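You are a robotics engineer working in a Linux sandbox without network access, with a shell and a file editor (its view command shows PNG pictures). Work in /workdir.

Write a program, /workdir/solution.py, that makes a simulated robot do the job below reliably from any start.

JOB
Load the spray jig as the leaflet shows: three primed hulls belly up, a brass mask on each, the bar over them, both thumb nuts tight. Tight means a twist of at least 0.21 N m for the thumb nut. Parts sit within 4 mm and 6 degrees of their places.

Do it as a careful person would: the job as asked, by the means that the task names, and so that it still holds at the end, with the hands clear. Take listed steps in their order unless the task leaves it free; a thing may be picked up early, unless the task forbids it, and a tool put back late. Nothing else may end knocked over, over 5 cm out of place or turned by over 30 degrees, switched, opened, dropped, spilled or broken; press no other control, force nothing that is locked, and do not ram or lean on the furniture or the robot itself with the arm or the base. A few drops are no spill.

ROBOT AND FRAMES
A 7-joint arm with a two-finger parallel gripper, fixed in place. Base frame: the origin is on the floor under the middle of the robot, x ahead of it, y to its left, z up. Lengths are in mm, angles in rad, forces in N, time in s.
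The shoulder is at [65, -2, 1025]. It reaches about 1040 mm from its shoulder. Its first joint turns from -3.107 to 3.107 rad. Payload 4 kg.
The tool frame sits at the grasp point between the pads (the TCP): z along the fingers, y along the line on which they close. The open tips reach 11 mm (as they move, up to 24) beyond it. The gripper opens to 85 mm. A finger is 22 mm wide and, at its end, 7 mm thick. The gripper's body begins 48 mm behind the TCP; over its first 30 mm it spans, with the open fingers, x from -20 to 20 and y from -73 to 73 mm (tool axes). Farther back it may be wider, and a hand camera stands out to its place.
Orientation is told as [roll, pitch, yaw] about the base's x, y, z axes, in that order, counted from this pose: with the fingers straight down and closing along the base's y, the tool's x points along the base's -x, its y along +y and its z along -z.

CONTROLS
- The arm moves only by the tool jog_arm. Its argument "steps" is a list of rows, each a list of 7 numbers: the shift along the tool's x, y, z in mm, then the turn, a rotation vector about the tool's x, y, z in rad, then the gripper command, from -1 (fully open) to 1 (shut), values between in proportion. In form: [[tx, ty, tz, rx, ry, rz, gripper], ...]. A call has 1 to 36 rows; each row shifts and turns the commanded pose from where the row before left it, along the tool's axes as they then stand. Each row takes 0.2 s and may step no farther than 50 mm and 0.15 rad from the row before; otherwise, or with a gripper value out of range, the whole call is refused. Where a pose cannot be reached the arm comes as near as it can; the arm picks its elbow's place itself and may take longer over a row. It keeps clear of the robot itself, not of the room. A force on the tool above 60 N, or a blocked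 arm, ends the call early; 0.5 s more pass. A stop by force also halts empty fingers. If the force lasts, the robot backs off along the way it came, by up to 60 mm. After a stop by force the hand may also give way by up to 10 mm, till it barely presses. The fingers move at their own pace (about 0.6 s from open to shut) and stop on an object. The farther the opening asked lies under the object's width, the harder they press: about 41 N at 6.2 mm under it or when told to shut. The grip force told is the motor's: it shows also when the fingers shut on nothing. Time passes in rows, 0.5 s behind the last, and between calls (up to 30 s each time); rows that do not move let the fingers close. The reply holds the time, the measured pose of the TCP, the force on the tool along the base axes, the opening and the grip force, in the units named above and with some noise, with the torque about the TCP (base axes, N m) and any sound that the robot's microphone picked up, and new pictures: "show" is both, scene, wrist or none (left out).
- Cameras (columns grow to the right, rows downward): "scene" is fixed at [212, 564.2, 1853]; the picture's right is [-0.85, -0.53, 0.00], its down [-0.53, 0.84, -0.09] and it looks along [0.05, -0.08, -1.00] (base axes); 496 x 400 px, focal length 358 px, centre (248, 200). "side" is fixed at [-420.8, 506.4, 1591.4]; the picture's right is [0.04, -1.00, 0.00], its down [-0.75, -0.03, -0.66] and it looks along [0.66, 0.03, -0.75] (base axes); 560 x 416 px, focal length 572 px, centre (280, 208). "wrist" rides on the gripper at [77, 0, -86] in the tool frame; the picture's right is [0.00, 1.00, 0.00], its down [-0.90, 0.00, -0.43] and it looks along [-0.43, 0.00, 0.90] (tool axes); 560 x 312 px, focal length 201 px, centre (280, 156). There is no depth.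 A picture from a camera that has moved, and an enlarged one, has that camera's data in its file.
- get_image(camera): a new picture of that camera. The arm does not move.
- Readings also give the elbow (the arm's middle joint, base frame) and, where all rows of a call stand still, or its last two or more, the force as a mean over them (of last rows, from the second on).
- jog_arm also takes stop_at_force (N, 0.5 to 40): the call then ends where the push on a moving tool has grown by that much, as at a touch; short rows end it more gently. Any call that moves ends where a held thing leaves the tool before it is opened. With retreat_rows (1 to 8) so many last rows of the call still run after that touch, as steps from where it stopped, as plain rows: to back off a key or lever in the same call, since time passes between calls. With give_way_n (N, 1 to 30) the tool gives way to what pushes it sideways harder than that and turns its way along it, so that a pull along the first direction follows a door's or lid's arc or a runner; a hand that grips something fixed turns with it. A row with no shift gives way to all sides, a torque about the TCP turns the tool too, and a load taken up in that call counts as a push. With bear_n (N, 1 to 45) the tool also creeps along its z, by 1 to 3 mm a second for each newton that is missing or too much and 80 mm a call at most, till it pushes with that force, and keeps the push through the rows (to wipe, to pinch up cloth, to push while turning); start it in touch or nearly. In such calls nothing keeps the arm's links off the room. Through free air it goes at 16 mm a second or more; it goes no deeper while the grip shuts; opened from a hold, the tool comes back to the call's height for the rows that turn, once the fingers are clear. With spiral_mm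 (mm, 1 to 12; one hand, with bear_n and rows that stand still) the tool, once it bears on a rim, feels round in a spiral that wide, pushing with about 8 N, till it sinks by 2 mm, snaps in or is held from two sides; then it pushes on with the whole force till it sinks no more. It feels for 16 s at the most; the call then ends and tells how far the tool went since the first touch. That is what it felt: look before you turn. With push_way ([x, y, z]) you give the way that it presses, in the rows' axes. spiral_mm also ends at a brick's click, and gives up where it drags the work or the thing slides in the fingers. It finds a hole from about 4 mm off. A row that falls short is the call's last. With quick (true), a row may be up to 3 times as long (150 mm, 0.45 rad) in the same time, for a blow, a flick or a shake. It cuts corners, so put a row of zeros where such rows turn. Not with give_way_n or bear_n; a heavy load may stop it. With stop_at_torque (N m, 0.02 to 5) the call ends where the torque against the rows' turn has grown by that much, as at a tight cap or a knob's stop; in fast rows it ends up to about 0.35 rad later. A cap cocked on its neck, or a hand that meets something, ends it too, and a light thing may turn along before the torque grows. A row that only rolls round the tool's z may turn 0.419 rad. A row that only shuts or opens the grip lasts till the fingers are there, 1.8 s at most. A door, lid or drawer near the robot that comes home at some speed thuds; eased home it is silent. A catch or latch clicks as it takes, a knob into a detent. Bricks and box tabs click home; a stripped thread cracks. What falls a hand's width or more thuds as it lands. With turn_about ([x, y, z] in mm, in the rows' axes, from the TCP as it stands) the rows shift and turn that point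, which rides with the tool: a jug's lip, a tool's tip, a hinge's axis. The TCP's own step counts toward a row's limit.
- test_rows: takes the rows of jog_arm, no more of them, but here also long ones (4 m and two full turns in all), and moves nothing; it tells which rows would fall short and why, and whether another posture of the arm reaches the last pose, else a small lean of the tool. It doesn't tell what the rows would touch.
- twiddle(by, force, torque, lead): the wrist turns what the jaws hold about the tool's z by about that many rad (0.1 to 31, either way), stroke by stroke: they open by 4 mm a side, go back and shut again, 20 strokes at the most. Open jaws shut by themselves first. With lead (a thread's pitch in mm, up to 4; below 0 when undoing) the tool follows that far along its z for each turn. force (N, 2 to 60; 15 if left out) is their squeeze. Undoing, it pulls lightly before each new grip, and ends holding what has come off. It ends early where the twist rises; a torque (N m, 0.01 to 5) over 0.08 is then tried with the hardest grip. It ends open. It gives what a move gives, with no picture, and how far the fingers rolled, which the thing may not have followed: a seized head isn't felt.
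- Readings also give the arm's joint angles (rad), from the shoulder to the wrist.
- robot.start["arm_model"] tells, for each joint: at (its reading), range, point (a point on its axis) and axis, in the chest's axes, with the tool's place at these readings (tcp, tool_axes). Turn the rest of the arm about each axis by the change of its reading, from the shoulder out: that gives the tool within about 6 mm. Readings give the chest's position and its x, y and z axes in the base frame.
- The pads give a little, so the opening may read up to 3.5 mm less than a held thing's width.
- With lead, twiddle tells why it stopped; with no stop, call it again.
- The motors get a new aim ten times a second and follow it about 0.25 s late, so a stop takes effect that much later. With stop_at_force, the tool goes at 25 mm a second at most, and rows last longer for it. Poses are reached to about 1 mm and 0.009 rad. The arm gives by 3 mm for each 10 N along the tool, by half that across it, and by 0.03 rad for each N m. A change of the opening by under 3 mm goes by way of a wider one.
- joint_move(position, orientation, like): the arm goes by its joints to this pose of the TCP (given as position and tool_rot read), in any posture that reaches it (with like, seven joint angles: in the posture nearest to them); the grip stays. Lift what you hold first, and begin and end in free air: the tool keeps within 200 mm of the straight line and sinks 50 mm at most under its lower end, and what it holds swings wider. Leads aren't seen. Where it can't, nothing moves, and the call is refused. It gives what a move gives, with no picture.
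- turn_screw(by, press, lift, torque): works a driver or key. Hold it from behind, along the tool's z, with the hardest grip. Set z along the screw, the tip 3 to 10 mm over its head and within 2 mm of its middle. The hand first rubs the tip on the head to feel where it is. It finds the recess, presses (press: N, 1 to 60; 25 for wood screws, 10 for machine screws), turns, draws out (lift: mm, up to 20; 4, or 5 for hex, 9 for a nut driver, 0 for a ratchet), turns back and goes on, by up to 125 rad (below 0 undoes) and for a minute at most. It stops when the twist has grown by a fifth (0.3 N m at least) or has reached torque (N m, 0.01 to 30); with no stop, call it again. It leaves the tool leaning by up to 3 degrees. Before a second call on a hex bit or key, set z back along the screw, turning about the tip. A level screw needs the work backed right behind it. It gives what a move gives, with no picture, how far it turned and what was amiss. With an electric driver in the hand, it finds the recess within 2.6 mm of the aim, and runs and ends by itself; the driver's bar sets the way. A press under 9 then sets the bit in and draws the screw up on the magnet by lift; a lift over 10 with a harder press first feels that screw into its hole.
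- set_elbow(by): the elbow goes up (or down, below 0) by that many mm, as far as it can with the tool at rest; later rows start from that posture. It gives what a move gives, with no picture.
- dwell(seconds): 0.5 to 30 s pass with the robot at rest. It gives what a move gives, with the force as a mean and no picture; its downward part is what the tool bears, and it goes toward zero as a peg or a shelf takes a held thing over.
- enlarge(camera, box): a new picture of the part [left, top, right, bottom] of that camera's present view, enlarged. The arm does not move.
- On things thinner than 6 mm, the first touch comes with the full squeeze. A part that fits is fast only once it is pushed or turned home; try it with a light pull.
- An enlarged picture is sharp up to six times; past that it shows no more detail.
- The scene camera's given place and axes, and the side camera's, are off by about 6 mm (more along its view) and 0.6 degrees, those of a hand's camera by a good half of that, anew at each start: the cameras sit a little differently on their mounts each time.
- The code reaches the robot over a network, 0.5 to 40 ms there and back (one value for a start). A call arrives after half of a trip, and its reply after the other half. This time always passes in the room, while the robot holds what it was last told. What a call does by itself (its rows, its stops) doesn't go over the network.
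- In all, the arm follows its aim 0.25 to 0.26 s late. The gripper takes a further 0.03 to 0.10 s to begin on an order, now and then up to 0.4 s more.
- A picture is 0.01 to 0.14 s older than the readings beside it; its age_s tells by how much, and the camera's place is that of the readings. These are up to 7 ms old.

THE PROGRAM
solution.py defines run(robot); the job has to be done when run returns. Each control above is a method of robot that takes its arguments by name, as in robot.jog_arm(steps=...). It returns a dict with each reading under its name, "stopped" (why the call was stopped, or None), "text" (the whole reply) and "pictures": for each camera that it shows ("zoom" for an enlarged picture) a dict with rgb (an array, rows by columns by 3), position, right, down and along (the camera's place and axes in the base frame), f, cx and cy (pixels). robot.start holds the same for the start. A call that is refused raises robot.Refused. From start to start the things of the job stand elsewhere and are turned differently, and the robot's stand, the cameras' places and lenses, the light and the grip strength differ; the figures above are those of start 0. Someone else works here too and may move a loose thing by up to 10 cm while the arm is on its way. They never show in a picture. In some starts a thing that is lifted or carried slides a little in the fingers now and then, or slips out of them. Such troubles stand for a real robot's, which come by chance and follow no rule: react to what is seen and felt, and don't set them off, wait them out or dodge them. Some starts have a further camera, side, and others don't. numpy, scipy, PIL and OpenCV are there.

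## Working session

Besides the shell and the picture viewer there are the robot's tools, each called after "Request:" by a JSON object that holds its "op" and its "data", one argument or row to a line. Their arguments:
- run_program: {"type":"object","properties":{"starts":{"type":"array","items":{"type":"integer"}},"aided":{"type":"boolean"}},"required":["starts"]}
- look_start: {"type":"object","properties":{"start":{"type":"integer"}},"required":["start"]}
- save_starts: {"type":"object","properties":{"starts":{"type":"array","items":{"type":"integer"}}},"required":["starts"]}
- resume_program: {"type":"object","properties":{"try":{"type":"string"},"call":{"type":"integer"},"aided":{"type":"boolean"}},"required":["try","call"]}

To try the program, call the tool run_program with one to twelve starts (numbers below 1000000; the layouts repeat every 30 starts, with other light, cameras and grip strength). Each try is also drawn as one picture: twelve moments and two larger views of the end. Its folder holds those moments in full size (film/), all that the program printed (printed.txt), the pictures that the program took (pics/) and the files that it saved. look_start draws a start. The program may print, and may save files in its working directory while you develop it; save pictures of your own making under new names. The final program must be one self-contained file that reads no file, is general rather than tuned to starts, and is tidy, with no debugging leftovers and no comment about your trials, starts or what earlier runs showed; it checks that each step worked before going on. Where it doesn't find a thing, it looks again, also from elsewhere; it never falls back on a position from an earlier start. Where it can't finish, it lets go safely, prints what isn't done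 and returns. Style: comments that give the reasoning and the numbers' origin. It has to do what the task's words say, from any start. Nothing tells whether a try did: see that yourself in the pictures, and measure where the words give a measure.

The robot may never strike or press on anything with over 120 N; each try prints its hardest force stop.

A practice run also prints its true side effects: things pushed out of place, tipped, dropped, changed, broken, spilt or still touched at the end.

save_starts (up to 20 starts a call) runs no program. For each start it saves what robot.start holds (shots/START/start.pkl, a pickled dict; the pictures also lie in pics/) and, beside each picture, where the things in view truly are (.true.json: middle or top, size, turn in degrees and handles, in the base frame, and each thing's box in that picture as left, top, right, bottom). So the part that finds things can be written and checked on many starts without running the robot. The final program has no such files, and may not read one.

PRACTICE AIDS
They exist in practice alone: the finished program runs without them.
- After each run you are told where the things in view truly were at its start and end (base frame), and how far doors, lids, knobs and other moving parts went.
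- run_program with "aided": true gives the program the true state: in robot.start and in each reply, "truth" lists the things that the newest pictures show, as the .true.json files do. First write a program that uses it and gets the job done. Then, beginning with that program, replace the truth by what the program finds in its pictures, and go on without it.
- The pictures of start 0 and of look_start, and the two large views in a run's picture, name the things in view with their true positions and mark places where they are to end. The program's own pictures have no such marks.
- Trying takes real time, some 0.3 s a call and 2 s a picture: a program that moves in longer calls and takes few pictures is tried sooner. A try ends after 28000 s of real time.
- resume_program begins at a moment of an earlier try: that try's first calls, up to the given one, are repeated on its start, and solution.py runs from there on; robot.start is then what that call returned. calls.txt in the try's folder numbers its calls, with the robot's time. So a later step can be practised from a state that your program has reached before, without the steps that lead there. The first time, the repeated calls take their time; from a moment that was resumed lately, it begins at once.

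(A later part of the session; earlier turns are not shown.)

```bash
cd /workdir; sed -n 330,760p solution.py
```

```text
    side = np.searchsorted(ends, along) - 1
    share = ((along - ends[side]) / lengths[side])[:, None]
    points = corners[order[side]] * (1 - share) + corners[order[side + 1]] * share
    normals = sides[side][:, ::-1] * [1, -1] / lengths[side, None]
    outward = np.sign(((pixels[order[side]] - pixels.mean(0)) * normals).sum(1))
    return points, normals * outward[:, None]


def visible_edges(view, shape, frame):
    """The shape's edges that this view should show: (points, normals, tone, sign)."""
    spacing = np.clip(1.5 * view.scale(frame[:3, 3]), 2.5, 7.0)
    solids = [carry(frame, solid) for solid in shape.solids]
    edges = []
    if shape.tone:
        for k, solid in enumerate(shape.solids):
            points, normals = trace(view, solid, frame, spacing)
            beside = view.project(carry(frame, points)) + 1.5 * normals
            covered = view.sample(view.cover(solids[:k] + solids[k + 1:]), beside) > 0.2
            keep = ~covered & (points[:, 2] > shape.lowest)
            edges.append((points[keep], normals[keep], shape.tone, 1))
    eye = carry(inverse(frame), view.frame()[:3, 3])
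    for corners, tone, sign in shape.marks:
        if (eye[2] > corners[0, 2]) == (corners[0, 2] > 0):
            edges.append((*trace(view, corners, frame, spacing), tone, sign))
    shown = []
    for points, normals, tone, sign in edges:
        pixels = view.project(carry(frame, points))
        keep = np.all([view.sample(view.clear, pixels + k * normals) > 0.99 for k in (-3, 0, 3)], axis=0)
        if keep.any():
            shown.append((points[keep], normals[keep], tone, sign))
    return shown


def find_edges(view, pixels, normals, tone, sign, reach):
    """How far along each normal the tone falls most steeply, and whether it does."""
    offsets = np.arange(-reach - 2, reach + 2.01, 0.5)
    line = pixels[:, None] + normals[:, None] * offsets[:, None]
    across = (normals[:, ::-1] * [1, -1])[:, None]
    profile = np.mean([map_coordinates(view.tone(tone), (line + k * across).T[::-1], order=1,
                                       mode="nearest").T for k in (-1, 0, 1)], axis=0)
    fall = -2 * sign * gaussian_filter1d(profile, 1.6, axis=1, order=1)
    fall *= view.sample(view.clear, line) > 0.99
    peaks = (fall[:, 1:-1] >= fall[:, :-2]) & (fall[:, 1:-1] >= fall[:, 2:])
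    nearness = np.exp(-0.5 * (offsets[1:-1] / (reach + 0.5)) ** 2)
    best = np.argmax(fall[:, 1:-1] * peaks * nearness, axis=1) + 1
    rows = np.arange(len(best))
    before, peak, after = fall[rows, best - 1], fall[rows, best], fall[rows, best + 1]
    between = np.clip((before - after) / np.minimum(before - 2 * peak + after, -1e-9), -1, 1)
    return offsets[best] + 0.25 * between, peaks[rows, best - 1] & (peak > LEAST_EDGE[tone])


ON_A_LEVEL, ANY_WAY = (0, 1, 5), (0, 1, 2, 3, 4, 5)


def fit(views, shape, frame, free=ON_A_LEVEL, reaches=(8, 4, 2, 1, 1), calibrate=False):
    """Move a shape until its edges lie on the pictures' edges.

    `free` lists the shifts and turns allowed (base axes, or the columns of a 6 x n
    matrix), `reaches` how far (mm) each round looks for an edge. With `calibrate`
    the camera's mount is found too. Returns the pose and the share of its edges
    that were found within 0.7 mm, or one pixel if that is more.
    """
    ways = np.eye(6)[:, list(free)] if np.ndim(free) == 1 else free
    count, camera = ways.shape[1], views[0].camera
    units = np.array([1, 1, 1, 0.01, 0.01, 0.01])  # 0.01 rad moves an edge about as far as 1 mm
    agreement = 0.0

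    def moved(x):
        centre = pose(*frame[:3, 3])
        return centre @ motion(ways @ x[:count] * units) @ inverse(centre) @ frame

    def mount(x):
        return camera.mount + (x[count:] * units if calibrate else 0)

    for reach in reaches:
        matches, expected = [], 0
        for view in views:
            scale = view.scale(frame[:3, 3])
            found = []
            for points, normals, tone, sign in visible_edges(view, shape, frame):
                pixels = view.project(carry(frame, points))
                offsets, good = find_edges(view, pixels, normals, tone, sign, max(2.0, reach * scale))
                found.append(np.c_[points, normals, pixels + normals * offsets[:, None]][good])
                expected += len(points)
            if found:
                matches.append((view, np.concatenate(found), max(0.7 * scale, 1.0)))
        if sum(len(m[1]) for m in matches) < 12:
            return frame, 0.0

        def misses(x):
            each = [((view.project(carry(moved(x), m[:, :3]), mount(x)) - m[:, 5:]) * m[:, 3:5]).sum(1)
                    / slack for view, m, slack in matches]
            return np.concatenate(each + [0.05 * x])  # what the edges leave open stays put

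        result = least_squares(misses, np.zeros(count + 6 * calibrate), loss="cauchy",
                               f_scale=0.5 * reach, max_nfev=8)
        frame, camera.mount = moved(result.x), mount(result.x)
        agreement = np.sum(np.abs(result.fun[:-len(result.x)]) < 1) / expected
    return frame, agreement


# ---------------------------------------------------------------- finding things roughly

class Plan:
    """A square grid on a level plane, to redraw pictures as seen from straight above."""

    def __init__(self, frame, half_x, half_y, cell):
        self.frame, self.cell = frame, cell
        x, y = np.meshgrid(np.arange(-half_x, half_x, cell), np.arange(-half_y, half_y, cell))
        self.points = carry(frame, np.stack([x, y, 0 * x], axis=-1))

    def draw(self, view, image, height=0.0):
        return view.sample(image * view.clear, view.project(self.points + [0, 0, height]))

    def read(self, image, points):
        """A map's values under these points; 0 outside the grid."""
        cells = carry(inverse(pose(*self.points[0, 0], heading(self.frame))), points) / self.cell
        return map_coordinates(image.astype(np.float32), [cells[:, 1], cells[:, 0]], order=0)

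    def mean_over(self, image, yaw, boxes, without=()):
        """At each cell, the image's mean over these (y, length, width) boxes, turned by yaw."""
        span = max(np.hypot(length / 2, abs(y) + width / 2) for y, length, width in boxes)
        steps = np.arange(-int(span / self.cell) - 1, int(span / self.cell) + 2) * self.cell
        x, y = np.meshgrid(steps, steps)
        u, v = x * np.cos(yaw) + y * np.sin(yaw), y * np.cos(yaw) - x * np.sin(yaw)
        kernel = np.zeros(x.shape, np.float32)
        for value, group in ((1, boxes), (0, without)):
            for middle, length, width in group:
                kernel[(abs(u) <= length / 2) & (abs(v - middle) <= width / 2)] = value
        return cv2.filter2D(image, -1, kernel / kernel.sum(), borderType=cv2.BORDER_CONSTANT)

    def peaks(self, scores, yaws, least, width, length):
        """The best (score, pose) pairs of a stack of score maps, one map per yaw.

        No two lie within a footprint of this width and length of each other.
        """
        best, which, found = np.max(scores, axis=0), np.argmax(scores, axis=0), []
        while best.max() > least and len(found) < 10:
            cell = np.unravel_index(best.argmax(), best.shape)
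            frame = pose(*self.points[cell], heading(self.frame) + yaws[which[cell]])
            found.append((best[cell], frame))
            local = np.abs(carry(inverse(frame), self.points))
            best[(local[..., 0] < 0.7 * length) & (local[..., 1] < 0.8 * width)] = -1
        return found


def spot_jig(view, bench_z):
    """(score, pose) of the likeliest grey plate with three white pads on green, or None."""
    plan = Plan(pose(400, 300, bench_z), 700, 800, 4.0)
    green = plan.draw(view, view.colour("bench"), PLATE_TOP)
    grey = plan.draw(view, (view.hsv[..., 1] < 0.2) & ~view.colour("bench"), PLATE_TOP)
    light = plan.draw(view, np.log(view.tone("light")), PAD_TOP)
    yaws, scores = np.radians(np.arange(0, 180, 4)), []
    for yaw in yaws:
        plate = plan.mean_over(grey, yaw, [(0, 116, 254)])
        around = plan.mean_over(green, yaw, [(0, 164, 302)], [(0, 134, 272)])
        # A pad is about 0.35 lighter, in log units, than the sprayed plate around it.
        pad = (plan.mean_over(light, yaw, [(0, 80, 20)])
               - plan.mean_over(light, yaw, [(0, 104, 60)], [(0, 90, 30)]))
        pads = []
        for y in PAD_YS:
            dx, dy = np.array([-np.sin(yaw), np.cos(yaw)]) * y / plan.cell
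            pads.append(cv2.warpAffine(pad, np.array([[1, 0, -dx], [0, 1, -dy]]), pad.shape[::-1]))
        scores.append(plate * around * np.clip(np.min(pads, axis=0) / 0.3, 0, 1.2))
    found = plan.peaks(scores, yaws, 0.3, 1e4, 1e4)
    if not found:
        return None
    score, frame = found[0]
    if frame[:2, 0] @ frame[:2, 3] < 0:  # the leaflet stands on the side away from the robot
        frame = frame @ pose(yaw=np.pi)
    return score, frame


def spot_leaflet(view, jig):
    """(score, pose) of the leaflet behind the jig: white just inside its border, and not outside."""
    paper = (view.hsv[..., 1] < 0.15) & (view.hsv[..., 2] > 0.4) & ~view.colour("bench")
    slope = np.array([170, 0, 262]) / np.hypot(170, 262)
    frames = np.array([jig @ pose(x, y, 0, yaw) for x, y, yaw in itertools.product(
        range(65, 150, 3), range(-90, 91, 3), np.radians(np.arange(-8, 9)))])

    def whiteness(inset):
        foot = [inset * slope + [0, y, 6] for y in range(-200, 201, 20)]
        sides = [up * slope + [0, side * (210 - inset), 6] for up in range(6, 66, 5) for side in (-1, 1)]
        points = np.einsum("nij,pj->npi", frames[:, :3, :3], np.array(foot + sides)) + frames[:, None, :3, 3]
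        return view.sample(paper, view.project(points)).mean(axis=1)

    scores = whiteness(4) - whiteness(-4)
    return scores.max(), frames[scores.argmax()]


def spot_part(view, kind, plan):
    """Rough poses of patches that have this part's colour and footprint, best first."""
    length, width, _ = SHAPES[kind].size
    patch = plan.draw(view, view.colour(kind), 12.0)  # the coloured faces are 10 to 18 mm up
    if patch.sum() * plan.cell ** 2 < 0.3 * length * width:
        return []
    yaws = [0.0] if kind == "nut" else np.radians(np.arange(0, 180, 3 if kind == "bar" else 7.5))
    scores = [plan.mean_over(patch, yaw, [(0, length - 6, width - 6)])
              - 0.8 * plan.mean_over(patch, yaw, [(0, length + 22, width + 22)], [(0, length + 4, width + 4)])
              for yaw in yaws]
    return [frame for _, frame in plan.peaks(scores, yaws, 0.4, width, length)]


def colour_share(view, kind, frame, shown=0.55):
    """How much of a part's place in the picture has its colour; None if less than `shown` shows."""
    shape = SHAPES[kind]
    if view.sample(view.clear, view.project(carry(frame, shape.skin))).mean() < shown:
        return None
    return view.colour(kind)[view.cover([carry(frame, solid) for solid in shape.solids]) & view.clear].mean()


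def likeness(view, kind, frame, agreement, shown=0.55):
    """0 to 1: how well edges and colour bear out a fitted part."""
    return agreement * min(1.0, (colour_share(view, kind, frame, shown) or 0.0) / 0.7)


def is_gone(view, part):
    share = colour_share(view, part.kind, part.frame)
    return share is not None and share < 0.45


class Part:
    """A part of the job; `sureness` is its likeness in the picture it was measured in."""

    def __init__(self, kind, frame, sureness=1.0):
        self.kind, self.frame, self.sureness = kind, frame, sureness
        self.shape = SHAPES[kind]

    def skin(self):
        return carry(self.frame, self.shape.skin)

    def solids(self):
        return [carry(self.frame, solid) for solid in self.shape.solids]

    def middle(self):
        return carry(self.frame, self.shape.middle)

    def is_level(self):
        return tilt(self.frame) < 0.01

    def is_tipped(self):
        return tilt(self.frame) > 0.5

    def overlaps(self, other):
        """Whether the two claim the same ground: one holds the other's middle line."""
        for a, b in ((self, other), (other, self)):
            line = np.outer(np.linspace(-0.45, 0.45, 9), [a.shape.size[0], 0, 0])
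            local = carry(inverse(b.frame) @ a.frame, line)
            if (np.abs(local[:, :2]) < b.shape.size[:2] / 2).all(axis=1).any():
                return True
        return False


LIKELY = 0.6  # a part in its true pose has a likeness over 0.7, a wrong guess under 0.55


def find_parts(view, plan):
    """The parts that this view shows standing on the plan's level, surest first."""
    guesses = []
    for kind, shape in SHAPES.items():
        for rough in spot_part(view, kind, plan):
            frame, agreement = fit([view], shape, rough, reaches=(10, 5, 3))
            guesses.append(Part(kind, frame, likeness(view, kind, frame, agreement)))
    parts = []
    for guess in sorted(guesses, key=lambda part: -part.sureness):
        if guess.sureness > LIKELY and not any(guess.overlaps(part) for part in parts):
            parts.append(guess)
    return parts


def stray_colour(view, kind, known):
    """For each pixel, 0 to 1: how likely it shows this kind of part, and none of the known ones."""
    def covered(kinds):
        cover = view.cover([solid for part in known if part.kind in kinds for solid in part.solids()])
        return cv2.dilate(cover.astype(np.uint8), np.ones((5, 5), np.uint8)) > 0

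    chance = view.colour(kind).astype(np.float32)
    if kind == "mask":  # in front of a hull, only brass's stronger colour tells
        chance *= np.where(covered(["hull"]), np.interp(view.hsv[..., 1], (0.45, 0.6), (0.3, 1)), 1)
    chance[covered([kind, "mask"] if kind == "hull" else [kind])] *= 0.3
    return chance


def spot_stray(view, kind, known, plan, near):
    """A list of at most one spot: where a patch of a part's colour lies that no known part explains."""
    patch = plan.draw(view, stray_colour(view, kind, known) > 0.9, 15.0)
    patch = cv2.GaussianBlur(patch, (0, 0), SHAPES[kind].size[0] / 4 / plan.cell)
    # Of several patches the nearer is taken, as a part seldom gets far.
    score = patch / (1 + np.linalg.norm(plan.points - near, axis=-1) / 200)
    cell = np.unravel_index(score.argmax(), score.shape)
    return [plan.points[cell]] if patch[cell] > 0.08 else []


def find_fallen(views, kind, known, spot):
    """A part that lies near a spot on the bench in any attitude and at any height, or None.

    Many random poses climb toward those that the colour fills in all the views;
    the best of them that differ are then fitted to the edges.
    """
    shape, random, count = SHAPES[kind], np.random.default_rng(0), 400
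    points = random.permutation(shape.skin)[:80] - shape.middle
    maps = [cv2.GaussianBlur(np.where(view.clear, stray_colour(view, kind, known), 0.5), (0, 0), view.scale(spot))
            for view in views]

    def filled(turns, places):
        cloud = np.einsum("nij,pj->npi", turns, points) + places[:, None]
        sunk = np.maximum(spot[2] - cloud[..., 2].min(axis=1), 0)
        return np.mean([view.sample(image, view.project(cloud), 0.3) for view, image in zip(views, maps)],
                       axis=(0, 2)) - 0.05 * sunk

    tips = np.resize([0.4, np.pi], count) * random.random(count)  # half begin nearly upright
    yaws = random.uniform(-np.pi, np.pi, (2, count))
    turns = Rotation.from_euler("zxz", np.c_[yaws[0], tips, yaws[1]]).as_matrix()
    places = spot + random.normal([0, 0, 30], 15, (count, 3))
    scores = filled(turns, places)
    levers = np.sqrt(shape.size @ shape.size - shape.size ** 2) / 2  # from each axis to the corners
    for step in np.geomspace(5, 0.35, 150):
        nudges = Rotation.from_rotvec(random.normal(0, step, (count, 3)) / levers)
        trial = turns @ nudges.as_matrix(), places + random.normal(0, step, (count, 3))
        trial_scores = filled(*trial)
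        better = trial_scores > scores
        turns[better], places[better], scores[better] = trial[0][better], trial[1][better], trial_scores[better]

    def fitted(turn, place):
        frame = pose(*(place - turn @ shape.middle))
        frame[:3, :3] = turn
        frame, agreement = fit(views, shape, frame, ANY_WAY, (6, 3, 1.5, 1))
        part = Part(kind, frame, np.mean([likeness(view, kind, frame, agreement, 0.25) for view in views]))
        # It can't lie inside the bench, nor be a part that is already known.
        if part.skin()[:, 2].min() < spot[2] - 3.5 or any(
                other.shape.tone == shape.tone and np.linalg.norm(part.middle() - other.middle()) < 8
                for other in known):
            part.sureness = 0.0
        return part

    tried = []
    for k in np.argsort(-scores):
        if len(tried) < 24 and all(np.linalg.norm(places[k] - places[j]) > 5 or turns[k, :, 2] @ turns[j, :, 2] < 0.95
                                   for j in tried):
            tried.append(k)
    found = sorted((fitted(turns[k], places[k]) for k in tried), key=lambda part: -part.sureness)
    # Colour alone hardly tells top from bottom, so the best are also tried rolled about their length.
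    rolls = Rotation.from_rotvec(np.outer([0.5, 1, 1.5], [np.pi, 0, 0])).as_matrix()
    found += [fitted(part.frame[:3, :3] @ roll, part.middle()) for part in found[:3] for roll in rolls]
    best = max(found, key=lambda part: part.sureness)
    return best if best.sureness > 0.5 else None


def nose_evidence(view, frame):
    """How much darker the belly is at the screw holes than it would be end for end."""
    def darkness(frame):
        total = 0.0
        for x, y, z in HULL_HOLES:
            hole, around = (view.sample(view.tone("light"), view.project(carry(frame, points)), np.nan)
                            for points in (np.r_[ring(x, y, 0.8, z), ring(x, y, 1.6, z)], ring(x, y, 4.0, z)))
            if not np.isnan(np.r_[hole, around]).any():
                total += 1 - np.percentile(hole, 30) / np.median(around)
        return total
    return darkness(frame) - darkness(frame @ pose(yaw=np.pi))


# ---------------------------------------------------------------- the arm

FULL_OPENING = 85.0


def hand_angles(frame):
    """A hand pose's yaw, as in hand_pose, and what is left of its turn (tool axes)."""
    yaw = np.arctan2(frame[0, 1], -frame[1, 1])
    return yaw, change_between(hand_pose(frame[:3, 3], yaw), frame)[3:]


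class Arm:
    """Moves in base-frame poses.

    Every path begins at the measured pose, so the 1 mm by which a move may miss
    does not add up, and a repeated move takes most of it out.
    """

    def __init__(self, robot):
        self.robot = robot
        self.note(robot.start)
        self.grip = float(1 - 2 * min(self.width, FULL_OPENING) / FULL_OPENING)
        model = robot.start["arm_model"]
        joints = np.array(model["point"])
        self.shoulder = np.r_[joints[0, :2], joints[1, 2]] + robot.start["chest position"]
        self.upper_arm = np.linalg.norm(joints[3] - joints[1])
        self.forearm = np.linalg.norm(joints[5] - joints[3])
        self.hand_length = np.linalg.norm(model["tcp"] - joints[5])

    def note(self, reply):
        self.reply = reply
        self.pose = pose(*reply["position"])
        self.pose[:3, :3] = Rotation.from_euler("xyz", reply["tool_rot"]).as_matrix() * [-1, 1, -1]
        self.width = reply["width"]
        self.joints = reply["joint angles"]
        return reply

    def bearing(self, frame):
        return np.arctan2(frame[1, 3] - self.shoulder[1], frame[0, 3] - self.shoulder[0])

    def distance(self, frame):
        return np.linalg.norm(frame[:2, 3] - self.shoulder[:2])

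    def posture(self, hand):
        """With the elbow up: spare reach, the wrist's bend and the last joint's roll.

        A bend to the side counts half, and an upward one is negative.
        """
        out = hand[:3, 3] - self.hand_length * hand[:3, 2] - self.shoulder
        reach = np.linalg.norm(out)
        out /= reach
        left = unit(np.arctan2(out[1], out[0]) + np.pi / 2)
        dip = np.arccos(np.clip((self.forearm ** 2 + reach ** 2 - self.upper_arm ** 2)
                                / (2 * self.forearm * reach), -1, 1))
        forearm = out * np.cos(dip) - np.cross(out, left) * np.sin(dip)
        hinge = np.cross(forearm, hand[:3, 2])
        roll = np.arctan2(hinge @ hand[:3, 0], -hinge @ hand[:3, 1])
        bend = np.arctan2(hinge @ left + 0.5 * np.linalg.norm(np.cross(hinge, left)), forearm @ hand[:3, 2])
        return self.upper_arm + self.forearm - reach, bend, roll

    def at_ease(self, hand):
        """Whether a pose keeps off a straight elbow, a straight wrist and the stops at 2.04 and 3.05."""
        spare, bend, roll = self.posture(hand)
        return spare > 12 and 0.2 < bend < 1.9 and abs(roll) < 2.75

    def path(self, goals, step):
        """Poses one row apart through these goals, turning the way the last joint allows."""
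        poses = [self.pose]
        roll = self.joints[6]
        for goal in goals:
```

```bash
cd /workdir; sed -n 760,1190p solution.py
```

```text
        for goal in goals:
            start = poses[-1]
            (yaw0, lean0), (yaw1, lean1) = hand_angles(start), hand_angles(goal)
            turn, end_roll = wrap(yaw1 - yaw0), self.posture(goal)[2]
            if abs(turn) > 0.2:
                needed = end_roll - roll + wrap(self.bearing(goal) - self.bearing(start))
                turn = needed + wrap(turn - needed)
                roll = end_roll
            shift = goal[:3, 3] - start[:3, 3]
            # 0.14 rad keeps under the 0.15 that a row may turn.
            count = int(max(np.linalg.norm(shift) / step,
                            (abs(turn) + np.linalg.norm(lean1 - lean0)) / 0.14)) + 1
            for share in np.arange(1, count + 1) / count:
                poses.append(hand_pose(start[:3, 3] + share * shift, yaw0 + share * turn)
                             @ motion(np.r_[0, 0, 0, lean0 + share * (lean1 - lean0)]))
        return poses

    def rows(self, poses):
        return [[*map(float, change_between(a, b)), self.grip] for a, b in zip(poses, poses[1:])]

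    def can_follow(self, poses):
        """Ask the robot whether it reaches every pose; a long path is thinned to 36 rows."""
        picks = np.unique(np.linspace(0, len(poses) - 1, 37).round().astype(int))
        try:
            reply = self.robot.test_rows(steps=self.rows([poses[k] for k in picks]))
        except self.robot.Refused:
            return False
        return not reply.get("would fall short")

    def follow(self, poses, **options):
        """Run a path. Returns why the robot stopped, or None if it arrived."""
        poses = poses + poses[-1:] * 3  # the arm settles for 0.6 s, so that pictures are true
        for first in range(0, len(poses) - 1, 36):
            part = poses[first:first + 37]
            if self.jog(self.rows(part), **options)["stopped"]:
                return self.reply["stopped"]
            miss = change_between(part[-1], self.pose)
            if np.linalg.norm(miss[:3]) > 12 or np.linalg.norm(miss[3:]) > 0.06:
                return "the arm fell short"
        return None

    def jog(self, rows, **options):
        return self.note(self.robot.jog_arm(steps=rows, **options))

    def move(self, goal, step=35.0, **options):
        return self.follow(self.path([goal], step), **options)

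    def unfold_to(self, goal):
        """Go to a pose by the joints, ending with the elbow up; nothing moves if there is no way."""
        angles = Rotation.from_matrix(goal[:3, :3] * [-1, 1, -1]).as_euler("xyz")
        like = np.array([self.bearing(goal), 0.3, 0, 1.4, 0, 1.2, self.posture(goal)[2]])
        with suppress(self.robot.Refused):
            self.note(self.robot.joint_move(position=goal[:3, 3].tolist(), orientation=angles.tolist(),
                                            like=like.tolist()))

    def rise(self, height, step=20.0, **options):
        return self.move(raised(self.pose, height), step, **options)

    def roll(self, angle):
        """Turn clockwise, seen from above, about the tool's own axis."""
        count = int(abs(angle) / 0.3) + 1
        return self.jog([[0, 0, 0, 0, 0, float(angle / count), self.grip]] * count)

    def open_to(self, opening):
        """Set the fingers' opening; 0 shuts them with the full squeeze."""
        self.grip = float(1 - 2 * opening / FULL_OPENING)
        self.jog([[0, 0, 0, 0, 0, 0, self.grip]])

    def downward(self):
        """The base's -z in the tool's axes."""
        return (-self.pose[2, :3]).tolist()

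    def feel_round(self):
        """Bear straight down and feel for a way in, in a spiral as wide as the aim may be off."""
        self.jog([[0, 0, 0, 0, 0, 0, self.grip]] * 3, bear_n=10, spiral_mm=2.5, push_way=self.downward())


# ---------------------------------------------------------------- planning

# The leaflet's steps: each part's kind and its seat in the jig's frame. A hull
# stands on the plate around its pad, a mask's plate lies on the hull's belly, the
# bar on the masks' blocks and the posts, and a nut ends on the bar.
STEPS = ([("hull", pose(0.7, y, PLATE_TOP)) for y in PAD_YS]
         + [("mask", pose(0, y, PLATE_TOP + BELLY - 13)) for y in reversed(PAD_YS)]
         + [("bar", pose(0, 0, POST_TOP, np.pi / 2))]
         + [("nut", pose(0, y, POST_TOP + 10)) for y in STUD_YS])

# The width between the pads, and the fingertips' height over the part's foot. A
# mask is held by its peg, since on its seat the hull's tracks flank its plate.
GRIPS = {"hull": (40.7, 3.0), "mask": (11.6, 22.5), "bar": (26.0, 2.0), "nut": (27.8, 5.0)}

# Where a tipped part can be pinched: the point, the part's axis along which the fingers
# close, and the width. None stands for any line across the round peg or knob. A hull
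# is taken near an end or by the upper track, which leaves the hand room to turn it.
PINCHES = {
    "hull": [((36, 0, 7), 1, 40.7), ((-36, 0, 7), 1, 40.7), ((0, 15, 9), 2, 18.1), ((0, -15, 9), 2, 18.1)],
    "mask": [((0, 0, 34), None, 11.6), ((42, 0, 12), 1, 26.8), ((-42, 0, 12), 1, 26.8),
             ((32, 0, 13.8), 2, 1.7), ((-32, 0, 13.8), 2, 1.7), ((0, 0, 28), 2, 30.3)],
    "bar": [((0, 8, 5), 2, 10.0), ((0, -8, 5), 2, 10.0)],
    "nut": [((0, 0, 13), None, 27.8), ((0, 0, 9), 2, 18.0)]}

# Flat places near the middle where fingertips can bear on a part to drag it.
DRAG_POINTS = {"hull": [(0, 0, BELLY)], "mask": [(-27, 0, 14.7), (27, 0, 14.7)],
               "bar": [(-20, 0, 10), (20, 0, 10)], "nut": [(0, 0, 18)]}

TRAVEL = 75.0  # a carried part's foot over the bench; a seated nut stands 61 mm high
DRAW_BACK = 30.0  # along the fingers, from a part that was righted; more than they overlap it

# Leaning or banking farther, the hand would bring its camera or its body down on the bench.
OUTWARD_LEANS, LEANS, BANKS = np.linspace(0, 1, 11), np.linspace(-1, 1.4, 25), np.linspace(-0.6, 0.6, 13)
ATTITUDES = np.array([hand_pose([0, 0, 0], 0, lean, bank) for lean in LEANS for bank in BANKS])


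class Grasp:
    """A hand pose on a part, and what is to be done with it."""

    def __init__(self, part, hand, width, cost):
        self.part, self.hand = part, hand
        self.held = inverse(hand) @ part.frame  # the part in the tool frame
        self.width = width  # between the pads
        self.cost = cost  # how awkward it is
        self.attitude = None  # the hand's when it sets the part down, at yaw 0
        self.opening = None  # to come down with
        self.place = None  # where it is to put the part
        self.final = False  # whether that place is the part's seat
        self.taken = False  # whether the fingers have had hold of the part


class Bench:
    """What stands where, and what the hand can do among those things."""

    def __init__(self, arm, jig, leaflet):
        self.arm, self.jig, self.leaflet = arm, jig, leaflet
        self.loose, self.fitted = [], []
        self.bumps = []  # hand poses on the way to which the fingers met something
        self.plan = Plan(jig @ pose(60), 280, 560, 2.5)
        self.bare = np.zeros(self.plan.points.shape[:2], bool)  # cells seen as bare bench

    def obstacles(self, without=None):
        parts = [part.skin() for part in self.loose + self.fitted if part is not without]
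        fixed = [carry(self.jig, np.r_[JIG.skin, PADS.skin, NEIGHBOURS.skin]),
                 carry(self.leaflet, np.r_[LEAFLET.skin, WALL.skin])]
        return cKDTree(np.concatenate(fixed + parts))

    def room(self, obstacles, hand, opening):
        """The least gap between the hand and the obstacles."""
        balls = hand_balls(opening)
        return np.min(obstacles.query(carry(hand, balls[:, :3]), distance_upper_bound=150)[0] - balls[:, 3])

    def access(self, obstacles, hand, opening):
        """The least gap on the way straight down to a hand pose; -1 if that is ruled out."""
        balls = hand_balls(opening)
        if (np.min(carry(hand, balls[:, :3])[:, 2] - balls[:, 3]) < self.jig[2, 3] + 0.5
                or not (self.arm.at_ease(hand) and self.arm.at_ease(raised(hand, TRAVEL)))):
            return -1.0
        return min(self.room(obstacles, raised(hand, height), opening) for height in (0, 15, 40, TRAVEL))

    def is_on_bench(self, part):
        return part.is_level() and part.frame[2, 3] < self.jig[2, 3] + 1

    def upright_grasps(self, part):
        """Grasps for a part that stands on its foot.

        Beyond about 700 mm the hand has to lean. It leans only about the line on
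        which the fingers close, so the part stays level between the pads.
        """
        width, tips = GRIPS[part.kind]
        if part.kind in ("hull", "bar"):
            yaws, shifts = (0, np.pi), (0, -12, 12, -22, 22)
        else:
            yaws, shifts = self.arm.bearing(part.frame) - heading(part.frame) + np.arange(-20, 21) * 0.13, (0,)
        lifts = (0,) if self.is_on_bench(part) else (0, 4)  # to keep the tips off what it lies on
        for yaw, shift, lean, lift in itertools.product(yaws, shifts, OUTWARD_LEANS, lifts):
            # A finger is 22 mm wide, so a lean brings one corner of its tip down.
            tip = [shift, 0, tips + lift + 11 * np.sin(lean)] + 5 * np.sin(lean) * unit(yaw)
            cost = 10 * lean + 0.06 * abs(shift) + 0.3 * lift
            if part.kind == "mask":  # held crosswise, it shows both its ends to the camera
                cost += 3 * np.cos(yaw) ** 2
            grasp = Grasp(part, part.frame @ hand_pose(tip, yaw, lean) @ pose(z=-tip_reach(width)), width, cost)
            grasp.attitude = hand_pose([0, 0, 0], 0, lean)
            yield grasp

    def tipped_grasps(self, part):
        """Grasps for a part that has tipped over, each with the attitude that rights it best.

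        A part that is let go most of the way up settles on its foot; else it is taken again.
        """
        axis, ups = part.frame[:3, 2], ATTITUDES[:, 2, :3]
        across = np.arctan2(axis[1], axis[0]) + np.pi / 2 + np.arange(6 if axis[2] < -0.97 else 1) * np.pi / 6
        for point, along, width in PINCHES[part.kind]:
            balls = hand_balls(width + 16)
            lowest = np.min(ups @ balls[:, :3].T - balls[:, 3], axis=1)
            lines = [unit(angle) for angle in across] if along is None else [part.frame[:3, along]]
            for line, sign, lean, depth in itertools.product(lines, (1, -1), LEANS, (7, 4, 1, -3, -7)):
                x, y, z = sign * line
                if abs(z) > 0.75 or (depth < 0 and along != 2):  # only flat faces are held by the tips' ends
                    continue
                hand = hand_pose(carry(part.frame, point), np.arctan2(x, -y), lean, -np.arcsin(z))
                grasp = Grasp(part, hand @ pose(z=depth - tip_reach(width)), width, 3 * abs(lean) - depth)
                feet = np.min(ups @ carry(grasp.held, part.shape.corners).T, axis=1)
                left = np.arccos(np.clip(ups @ grasp.held[:3, 2], -1, 1))
                costs = 15 * np.maximum(left - 0.2, 0) + 5 * np.arccos(-ups[:, 2]) ** 2 + 100 * (lowest < feet + 3)
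                grasp.attitude = ATTITUDES[costs.argmin()]
                grasp.cost += costs.min()
                yield grasp

    def grasps(self, part, obstacles):
        """The ways to take hold of a part that keep clear of other things, easiest first."""
        own, found = cKDTree(part.skin()), []
        for grasp in self.tipped_grasps(part) if part.is_tipped() else self.upright_grasps(part):
            bumps = sum(np.abs(bump - grasp.hand)[:3].dot([30, 30, 30, 1]).max() < 10 for bump in self.bumps)
            options = []
            for play in (16, 7):
                gap = self.access(obstacles, grasp.hand, grasp.width + play)
                if gap > 2 and self.room(own, grasp.hand, grasp.width + play) > 0:
                    options.append((0.2 * (16 - play) + 0.3 * max(0, 10 - gap), grasp.width + play))
                if gap > 10 or gap == -1:
                    break
            if options:
                tightness, grasp.opening = min(options)
                grasp.cost += tightness + 0.2 * self.arm.posture(grasp.hand)[2] ** 2 + 5 * bumps
                found.append(grasp)
        return sorted(found, key=lambda grasp: grasp.cost)

    def to_seat(self, grasps, seat, obstacles):
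        """The easiest of these grasps that can also put the part on its seat, or None."""
        for grasp in grasps:
            kind = grasp.part.kind
            # A nut is screwed on about the tool's axis, so it has to be held straight.
            if not grasp.part.is_level() or np.pi - tilt(grasp.hand) > (0.01 if kind == "nut" else 0.25):
                continue
            turns = {"hull": [0], "nut": np.arange(12) * np.pi / 6}.get(kind, [0, np.pi])
            hands = [seat @ pose(yaw=turn) @ inverse(grasp.held) for turn in turns]
            # A nut comes with the wrist wound back, for a long first turn.
            roll = 2.1 if kind == "nut" else 0.0
            for hand in sorted(hands, key=lambda hand: abs(self.arm.posture(hand)[2] - roll)):
                if self.access(obstacles, hand, grasp.width + 8) > 1:
                    grasp.place, grasp.final = hand @ grasp.held, True
                    return grasp
        return None

    def to_rest(self, grasps, obstacles):
        """A grasp that moves its part to bare bench where it is easier to take, or None."""
        room = cv2.distanceTransform(self.bare.astype(np.uint8), cv2.DIST_L2, 5) * self.plan.cell
        wide = room[::8, ::8] > 25
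        spots = [(pose(*spot), clear) for spot, clear in zip(self.plan.points[::8, ::8][wide], room[::8, ::8][wide])]
        for grasp in grasps[:4] + grasps[4::len(grasps) // 6 + 1]:
            part, options = grasp.part, []
            rest = grasp.attitude @ grasp.held  # then brought to stand on the origin
            rest[:3, 3] -= np.r_[carry(rest, part.shape.middle)[:2], carry(rest, part.shape.corners)[:, 2].min()]
            for (spot, clear), turn in itertools.product(spots, (0, -0.4, 0.4, -0.8, 0.8, -1.3, 1.3, -1.8, 1.8)):
                distance = self.arm.distance(spot)
                # A hull's nose that points at the robot asks for a roll that the wrist lacks.
                nose_in = part.kind == "hull" and abs(wrap(turn + heading(rest))) > 2.6
                if 420 < distance < max(self.arm.distance(part.frame) - 40, 660) and not nose_in:
                    # Best is a short way, little turning, and a hull's length to the bench's edge.
                    cost = max(distance - 660, 0) + 0.2 * apart(spot, part.frame) + 30 * abs(turn) + max(60 - clear, 0)
                    options.append((cost, spot @ pose(yaw=self.arm.bearing(spot) + turn) @ rest))
            # What is let go aslant needs room to settle, and the fingers room to draw back from under it.
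            spread = np.ptp(carry(rest, part.shape.corners)[:, 2]) / 4 if tilt(rest) > 0.3 else 0
            backs = (0, DRAW_BACK) if part.is_tipped() else (0,)
            for _, place in sorted(options, key=lambda option: option[0]):
                points, hand = carry(place, part.shape.skin[::8]), place @ inverse(grasp.held)
                if (self.plan.read(room, points).min() > 12 + spread and obstacles.query(points)[0].min() > 22 + spread
                        and all(self.access(obstacles, hand @ pose(z=-back), grasp.opening) > 5 for back in backs)):
                    grasp.place = place
                    return grasp
        return None

    def choose(self, parts, seat):
        """The best next move for one of these parts: to the seat if that can be done."""
        obstacles = {part: self.obstacles(part) for part in parts}
        plain = {part: self.grasps(part, obstacles[part]) for part in parts}
        moves = [self.to_seat(plain[part], seat, obstacles[part]) for part in parts]
        if not any(moves):
            moves = [self.to_rest(plain[part], obstacles[part]) for part in parts]
        return min(filter(None, moves), key=lambda grasp: grasp.cost + apart(grasp.part.frame, seat) / 200,
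                   default=None)

    def drag(self, part):
        """(part, first hand pose, shift) for shut fingertips that slide a part to where it can be taken."""
        obstacles, own, points = self.obstacles(part), cKDTree(part.skin()), part.skin()[::4]
        bearing = self.arm.bearing(part.frame)
        hands = []
        turns = sorted(np.arange(-10, 11) * 0.15, key=abs)
        for lean, turn, point in itertools.product(OUTWARD_LEANS, turns, carry(part.frame, DRAG_POINTS[part.kind])):
            corner = 11 * (np.cos(lean) * unit(bearing + turn) + [0, 0, np.sin(lean)]) if lean else 0
            hand = hand_pose(point + corner, bearing + turn, lean) @ pose(z=-tip_reach(0))
            if self.access(obstacles, hand, 0) > 3 and self.room(own, raised(hand, 5), 0) > 0:
                hands.append(hand)
        least = min(obstacles.query(points)[0].min() - 1, 8.0)
        for length, way in itertools.product((25, 60, 100, 150, 200), sorted(np.arange(-7, 9) * np.pi / 8, key=abs)):
            shift = -length * unit(bearing + way)
            swept = np.concatenate([points + share * shift for share in np.linspace(0, 1, length // 10 + 2)])
            # The part itself hides the bench up to about 20 mm around it.
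            unseen = swept[self.plan.read(self.bare, swept) == 0]
            if obstacles.query(swept)[0].min() < least or (own.query(unseen)[0] > 20).any():
                continue
            hand = next((hand for hand in hands if self.access(obstacles, pose(*shift) @ hand, 0) > 3), None)
            # It may turn a little on the way, and should be within reach all the same.
            ends = [pose(*shift) @ part.frame @ pose(yaw=turn) for turn in (0, -length / 500, length / 500)]
            if hand is not None and all(self.grasps(Part(part.kind, end), obstacles) for end in ends):
                return part, hand, shift
        return None

    def routes(self, goal, opening, grasp=None):
        """Clear paths to a hand pose: straight, by the lane in front of the leaflet, or higher up."""
        obstacles = self.obstacles(grasp and grasp.part)

        def in_lane(hand):
            back = max(0.0, carry(inverse(self.jig), hand[:3, 3])[0] - 20)
            return pose(*(-back * self.jig[:3, 0])) @ hand

        def gap(hand):
            load = obstacles.query(carry(hand @ grasp.held, grasp.part.shape.skin[::4]))[0] if grasp else []
            return min([*load, self.room(obstacles, hand, opening)])

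        start = self.arm.pose
        least = min(10.0, gap(start) - 1, gap(goal) - 1)
        lane = [in_lane(start), in_lane(goal)]
        for vias in ([], lane[:1], lane[1:], lane, [raised(via, 40) for via in lane]):
            if all(gap(hand) > least for hand in self.arm.path(vias + [goal], 15.0)):
                yield vias + [goal]

    def viewpoints(self, point, distance, turn, lean):
        """Hand poses, as near this turn and lean as may be, whose camera sees a point from this far."""
        # The open part of the picture is centred 10 degrees off the tool's z.
        offset = np.array([77, 0, -86]) + distance * np.array([-np.sin(0.17), 0, np.cos(0.17)])
        obstacles = self.obstacles()
        for more_turn, more_lean in sorted(itertools.product((0, -0.5, 0.5, -1, 1), np.arange(-2, 5) * 0.15),
                                           key=lambda more: abs(more[0]) + 2 * abs(more[1])):
            hand = hand_pose(point, heading(self.jig) + turn + more_turn, lean + more_lean) @ pose(*-offset)
            if self.arm.at_ease(hand) and self.room(obstacles, hand, FULL_OPENING) > 25:
                yield hand


# ---------------------------------------------------------------- the job

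USUAL_BENCH_HEIGHT = 740.0  # only where the first fit begins; a touch then measures it

# How far over its seat a part first can meet something: the pad's top, the hull's
# belly, the pegs' tops and the stud's top.
ENTRY = {"hull": 5.0, "mask": 13.0, "bar": 23.0, "nut": STUD_TOP - POST_TOP - 10}

# Where a seated part is touched to learn its height: a hull's track, a mask's peg,
# the bar between two pegs, a nut's top.
TOPS = {"hull": (0, 17, 18.1), "mask": (0, 0, 43.3), "bar": (33, 0, 10), "nut": (0, 0, 18)}

# From this far a picture takes in one side of the bench; the spots (jig's frame) cover it all.
WIDE_VIEW = 380.0
SURVEY = ((10, -300), (10, 300), (200, 320), (200, -320), (-40, 0))

TIGHT = 0.21  # N m, from the job


class Job:
    def __init__(self, robot):
        self.robot, self.arm = robot, Arm(robot)
        self.wrist = Camera()
        self.first_view = View(robot.start["pictures"]["wrist"], self.wrist)
        self.lens = inverse(self.arm.pose) @ self.first_view.given  # the camera in the tool frame
        self.jig = self.bench = None
        self.grasp = None  # the grasp that the fingers are shut in

    # ------------------------------------------------------------ looking

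    def look(self, at=None, margin=12.0):
        """A wrist picture, enlarged around the points `at` if they are given."""
        hand = (self.arm.pose, self.arm.width)
        if at is not None:
            whole = self.first_view
            whole.given = self.arm.pose @ self.lens
            pixels = whole.project(at)
            size = np.array(whole.rgb.shape[1::-1], float)
            border = margin * whole.scale(np.mean(at, axis=0))
            low, high = np.clip([pixels.min(0) - border, pixels.max(0) + border], 0, size)
            # Past six times an enlargement shows nothing new.
            half = size / 2 * max(np.max((high - low) / size), 1 / 5.5)
            if half[0] < 0.45 * size[0]:
                middle = np.clip((low + high) / 2, half, size - half)
                window = [int(round(v)) for v in np.r_[middle - half, middle + half]]
                return View(self.robot.enlarge(camera="wrist", box=window)["pictures"]["zoom"], self.wrist, hand)
        return View(self.robot.get_image(camera="wrist")["pictures"]["wrist"], self.wrist, hand)

    def over_jig(self, x, y, z, yaw=0.0, lean=0.0):
        return hand_pose(carry(self.jig, [x, y, z]), heading(self.jig) + yaw, lean)

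    def find_jig(self):
        """Find the jig roughly; where the arm hides it, swing the hand aside and look again."""
        pictures = self.robot.start["pictures"]
        for bearing in (0.6, 0.0, 1.2, -0.6, 1.8, None):
            for name in ("side", "scene", "wrist"):
                if name in pictures:
                    camera = Camera()
                    camera.balance(pictures[name]["rgb"])
                    found = spot_jig(View(pictures[name], camera), USUAL_BENCH_HEIGHT)
                    if found and found[0] > 0.6:
                        self.jig = found[1]
                        return
            if bearing is not None:
                self.swing_to(self.lookout(bearing))
                pictures = {name: self.robot.get_image(camera=name)["pictures"][name] for name in pictures}
        raise Stuck("the jig was not found")

    def lookout(self, bearing):
        """A hand pose near the robot and 100 mm higher than the leaflet, looking outward."""
        x, y, _ = self.arm.shoulder + 420 * unit(bearing)
        return hand_pose([x, y, USUAL_BENCH_HEIGHT + LEAFLET.size[2] + 100], bearing, 0.3)

    def swing_to(self, goal):
        """Move high over the bench, around the robot rather than through it."""
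        arm, end = self.arm, self.arm.bearing(goal)
        for _ in range(3):
            # With the first joint near 1.7, the posture that rows choose can jam the shoulder on the body.
            if arm.joints[0] > 1.5:
                arm.unfold_to(self.lookout(end))
            start = arm.bearing(arm.pose)
            vias = [self.lookout((start + end) / 2)] if abs(end - start) > 0.8 else []
            stopped = arm.follow(arm.path(vias + [goal], 35.0))
            if not stopped:
                return
            arm.move(pose(*(60 * unit(arm.bearing(arm.pose)))) @ arm.pose, 15)
        raise Trouble(stopped)

    def overview(self):
        """A wrist picture from high above that shows the jig and the leaflet's foot."""
        for x, z in ((-60, 300), (-20, 340), (-100, 260)):
            self.swing_to(self.over_jig(x, 0, z, 0, 0.3))
            picture = self.robot.get_image(camera="wrist")["pictures"]["wrist"]
            self.wrist.balance(picture["rgb"])
            view = View(picture, self.wrist, (self.arm.pose, self.arm.width))
```

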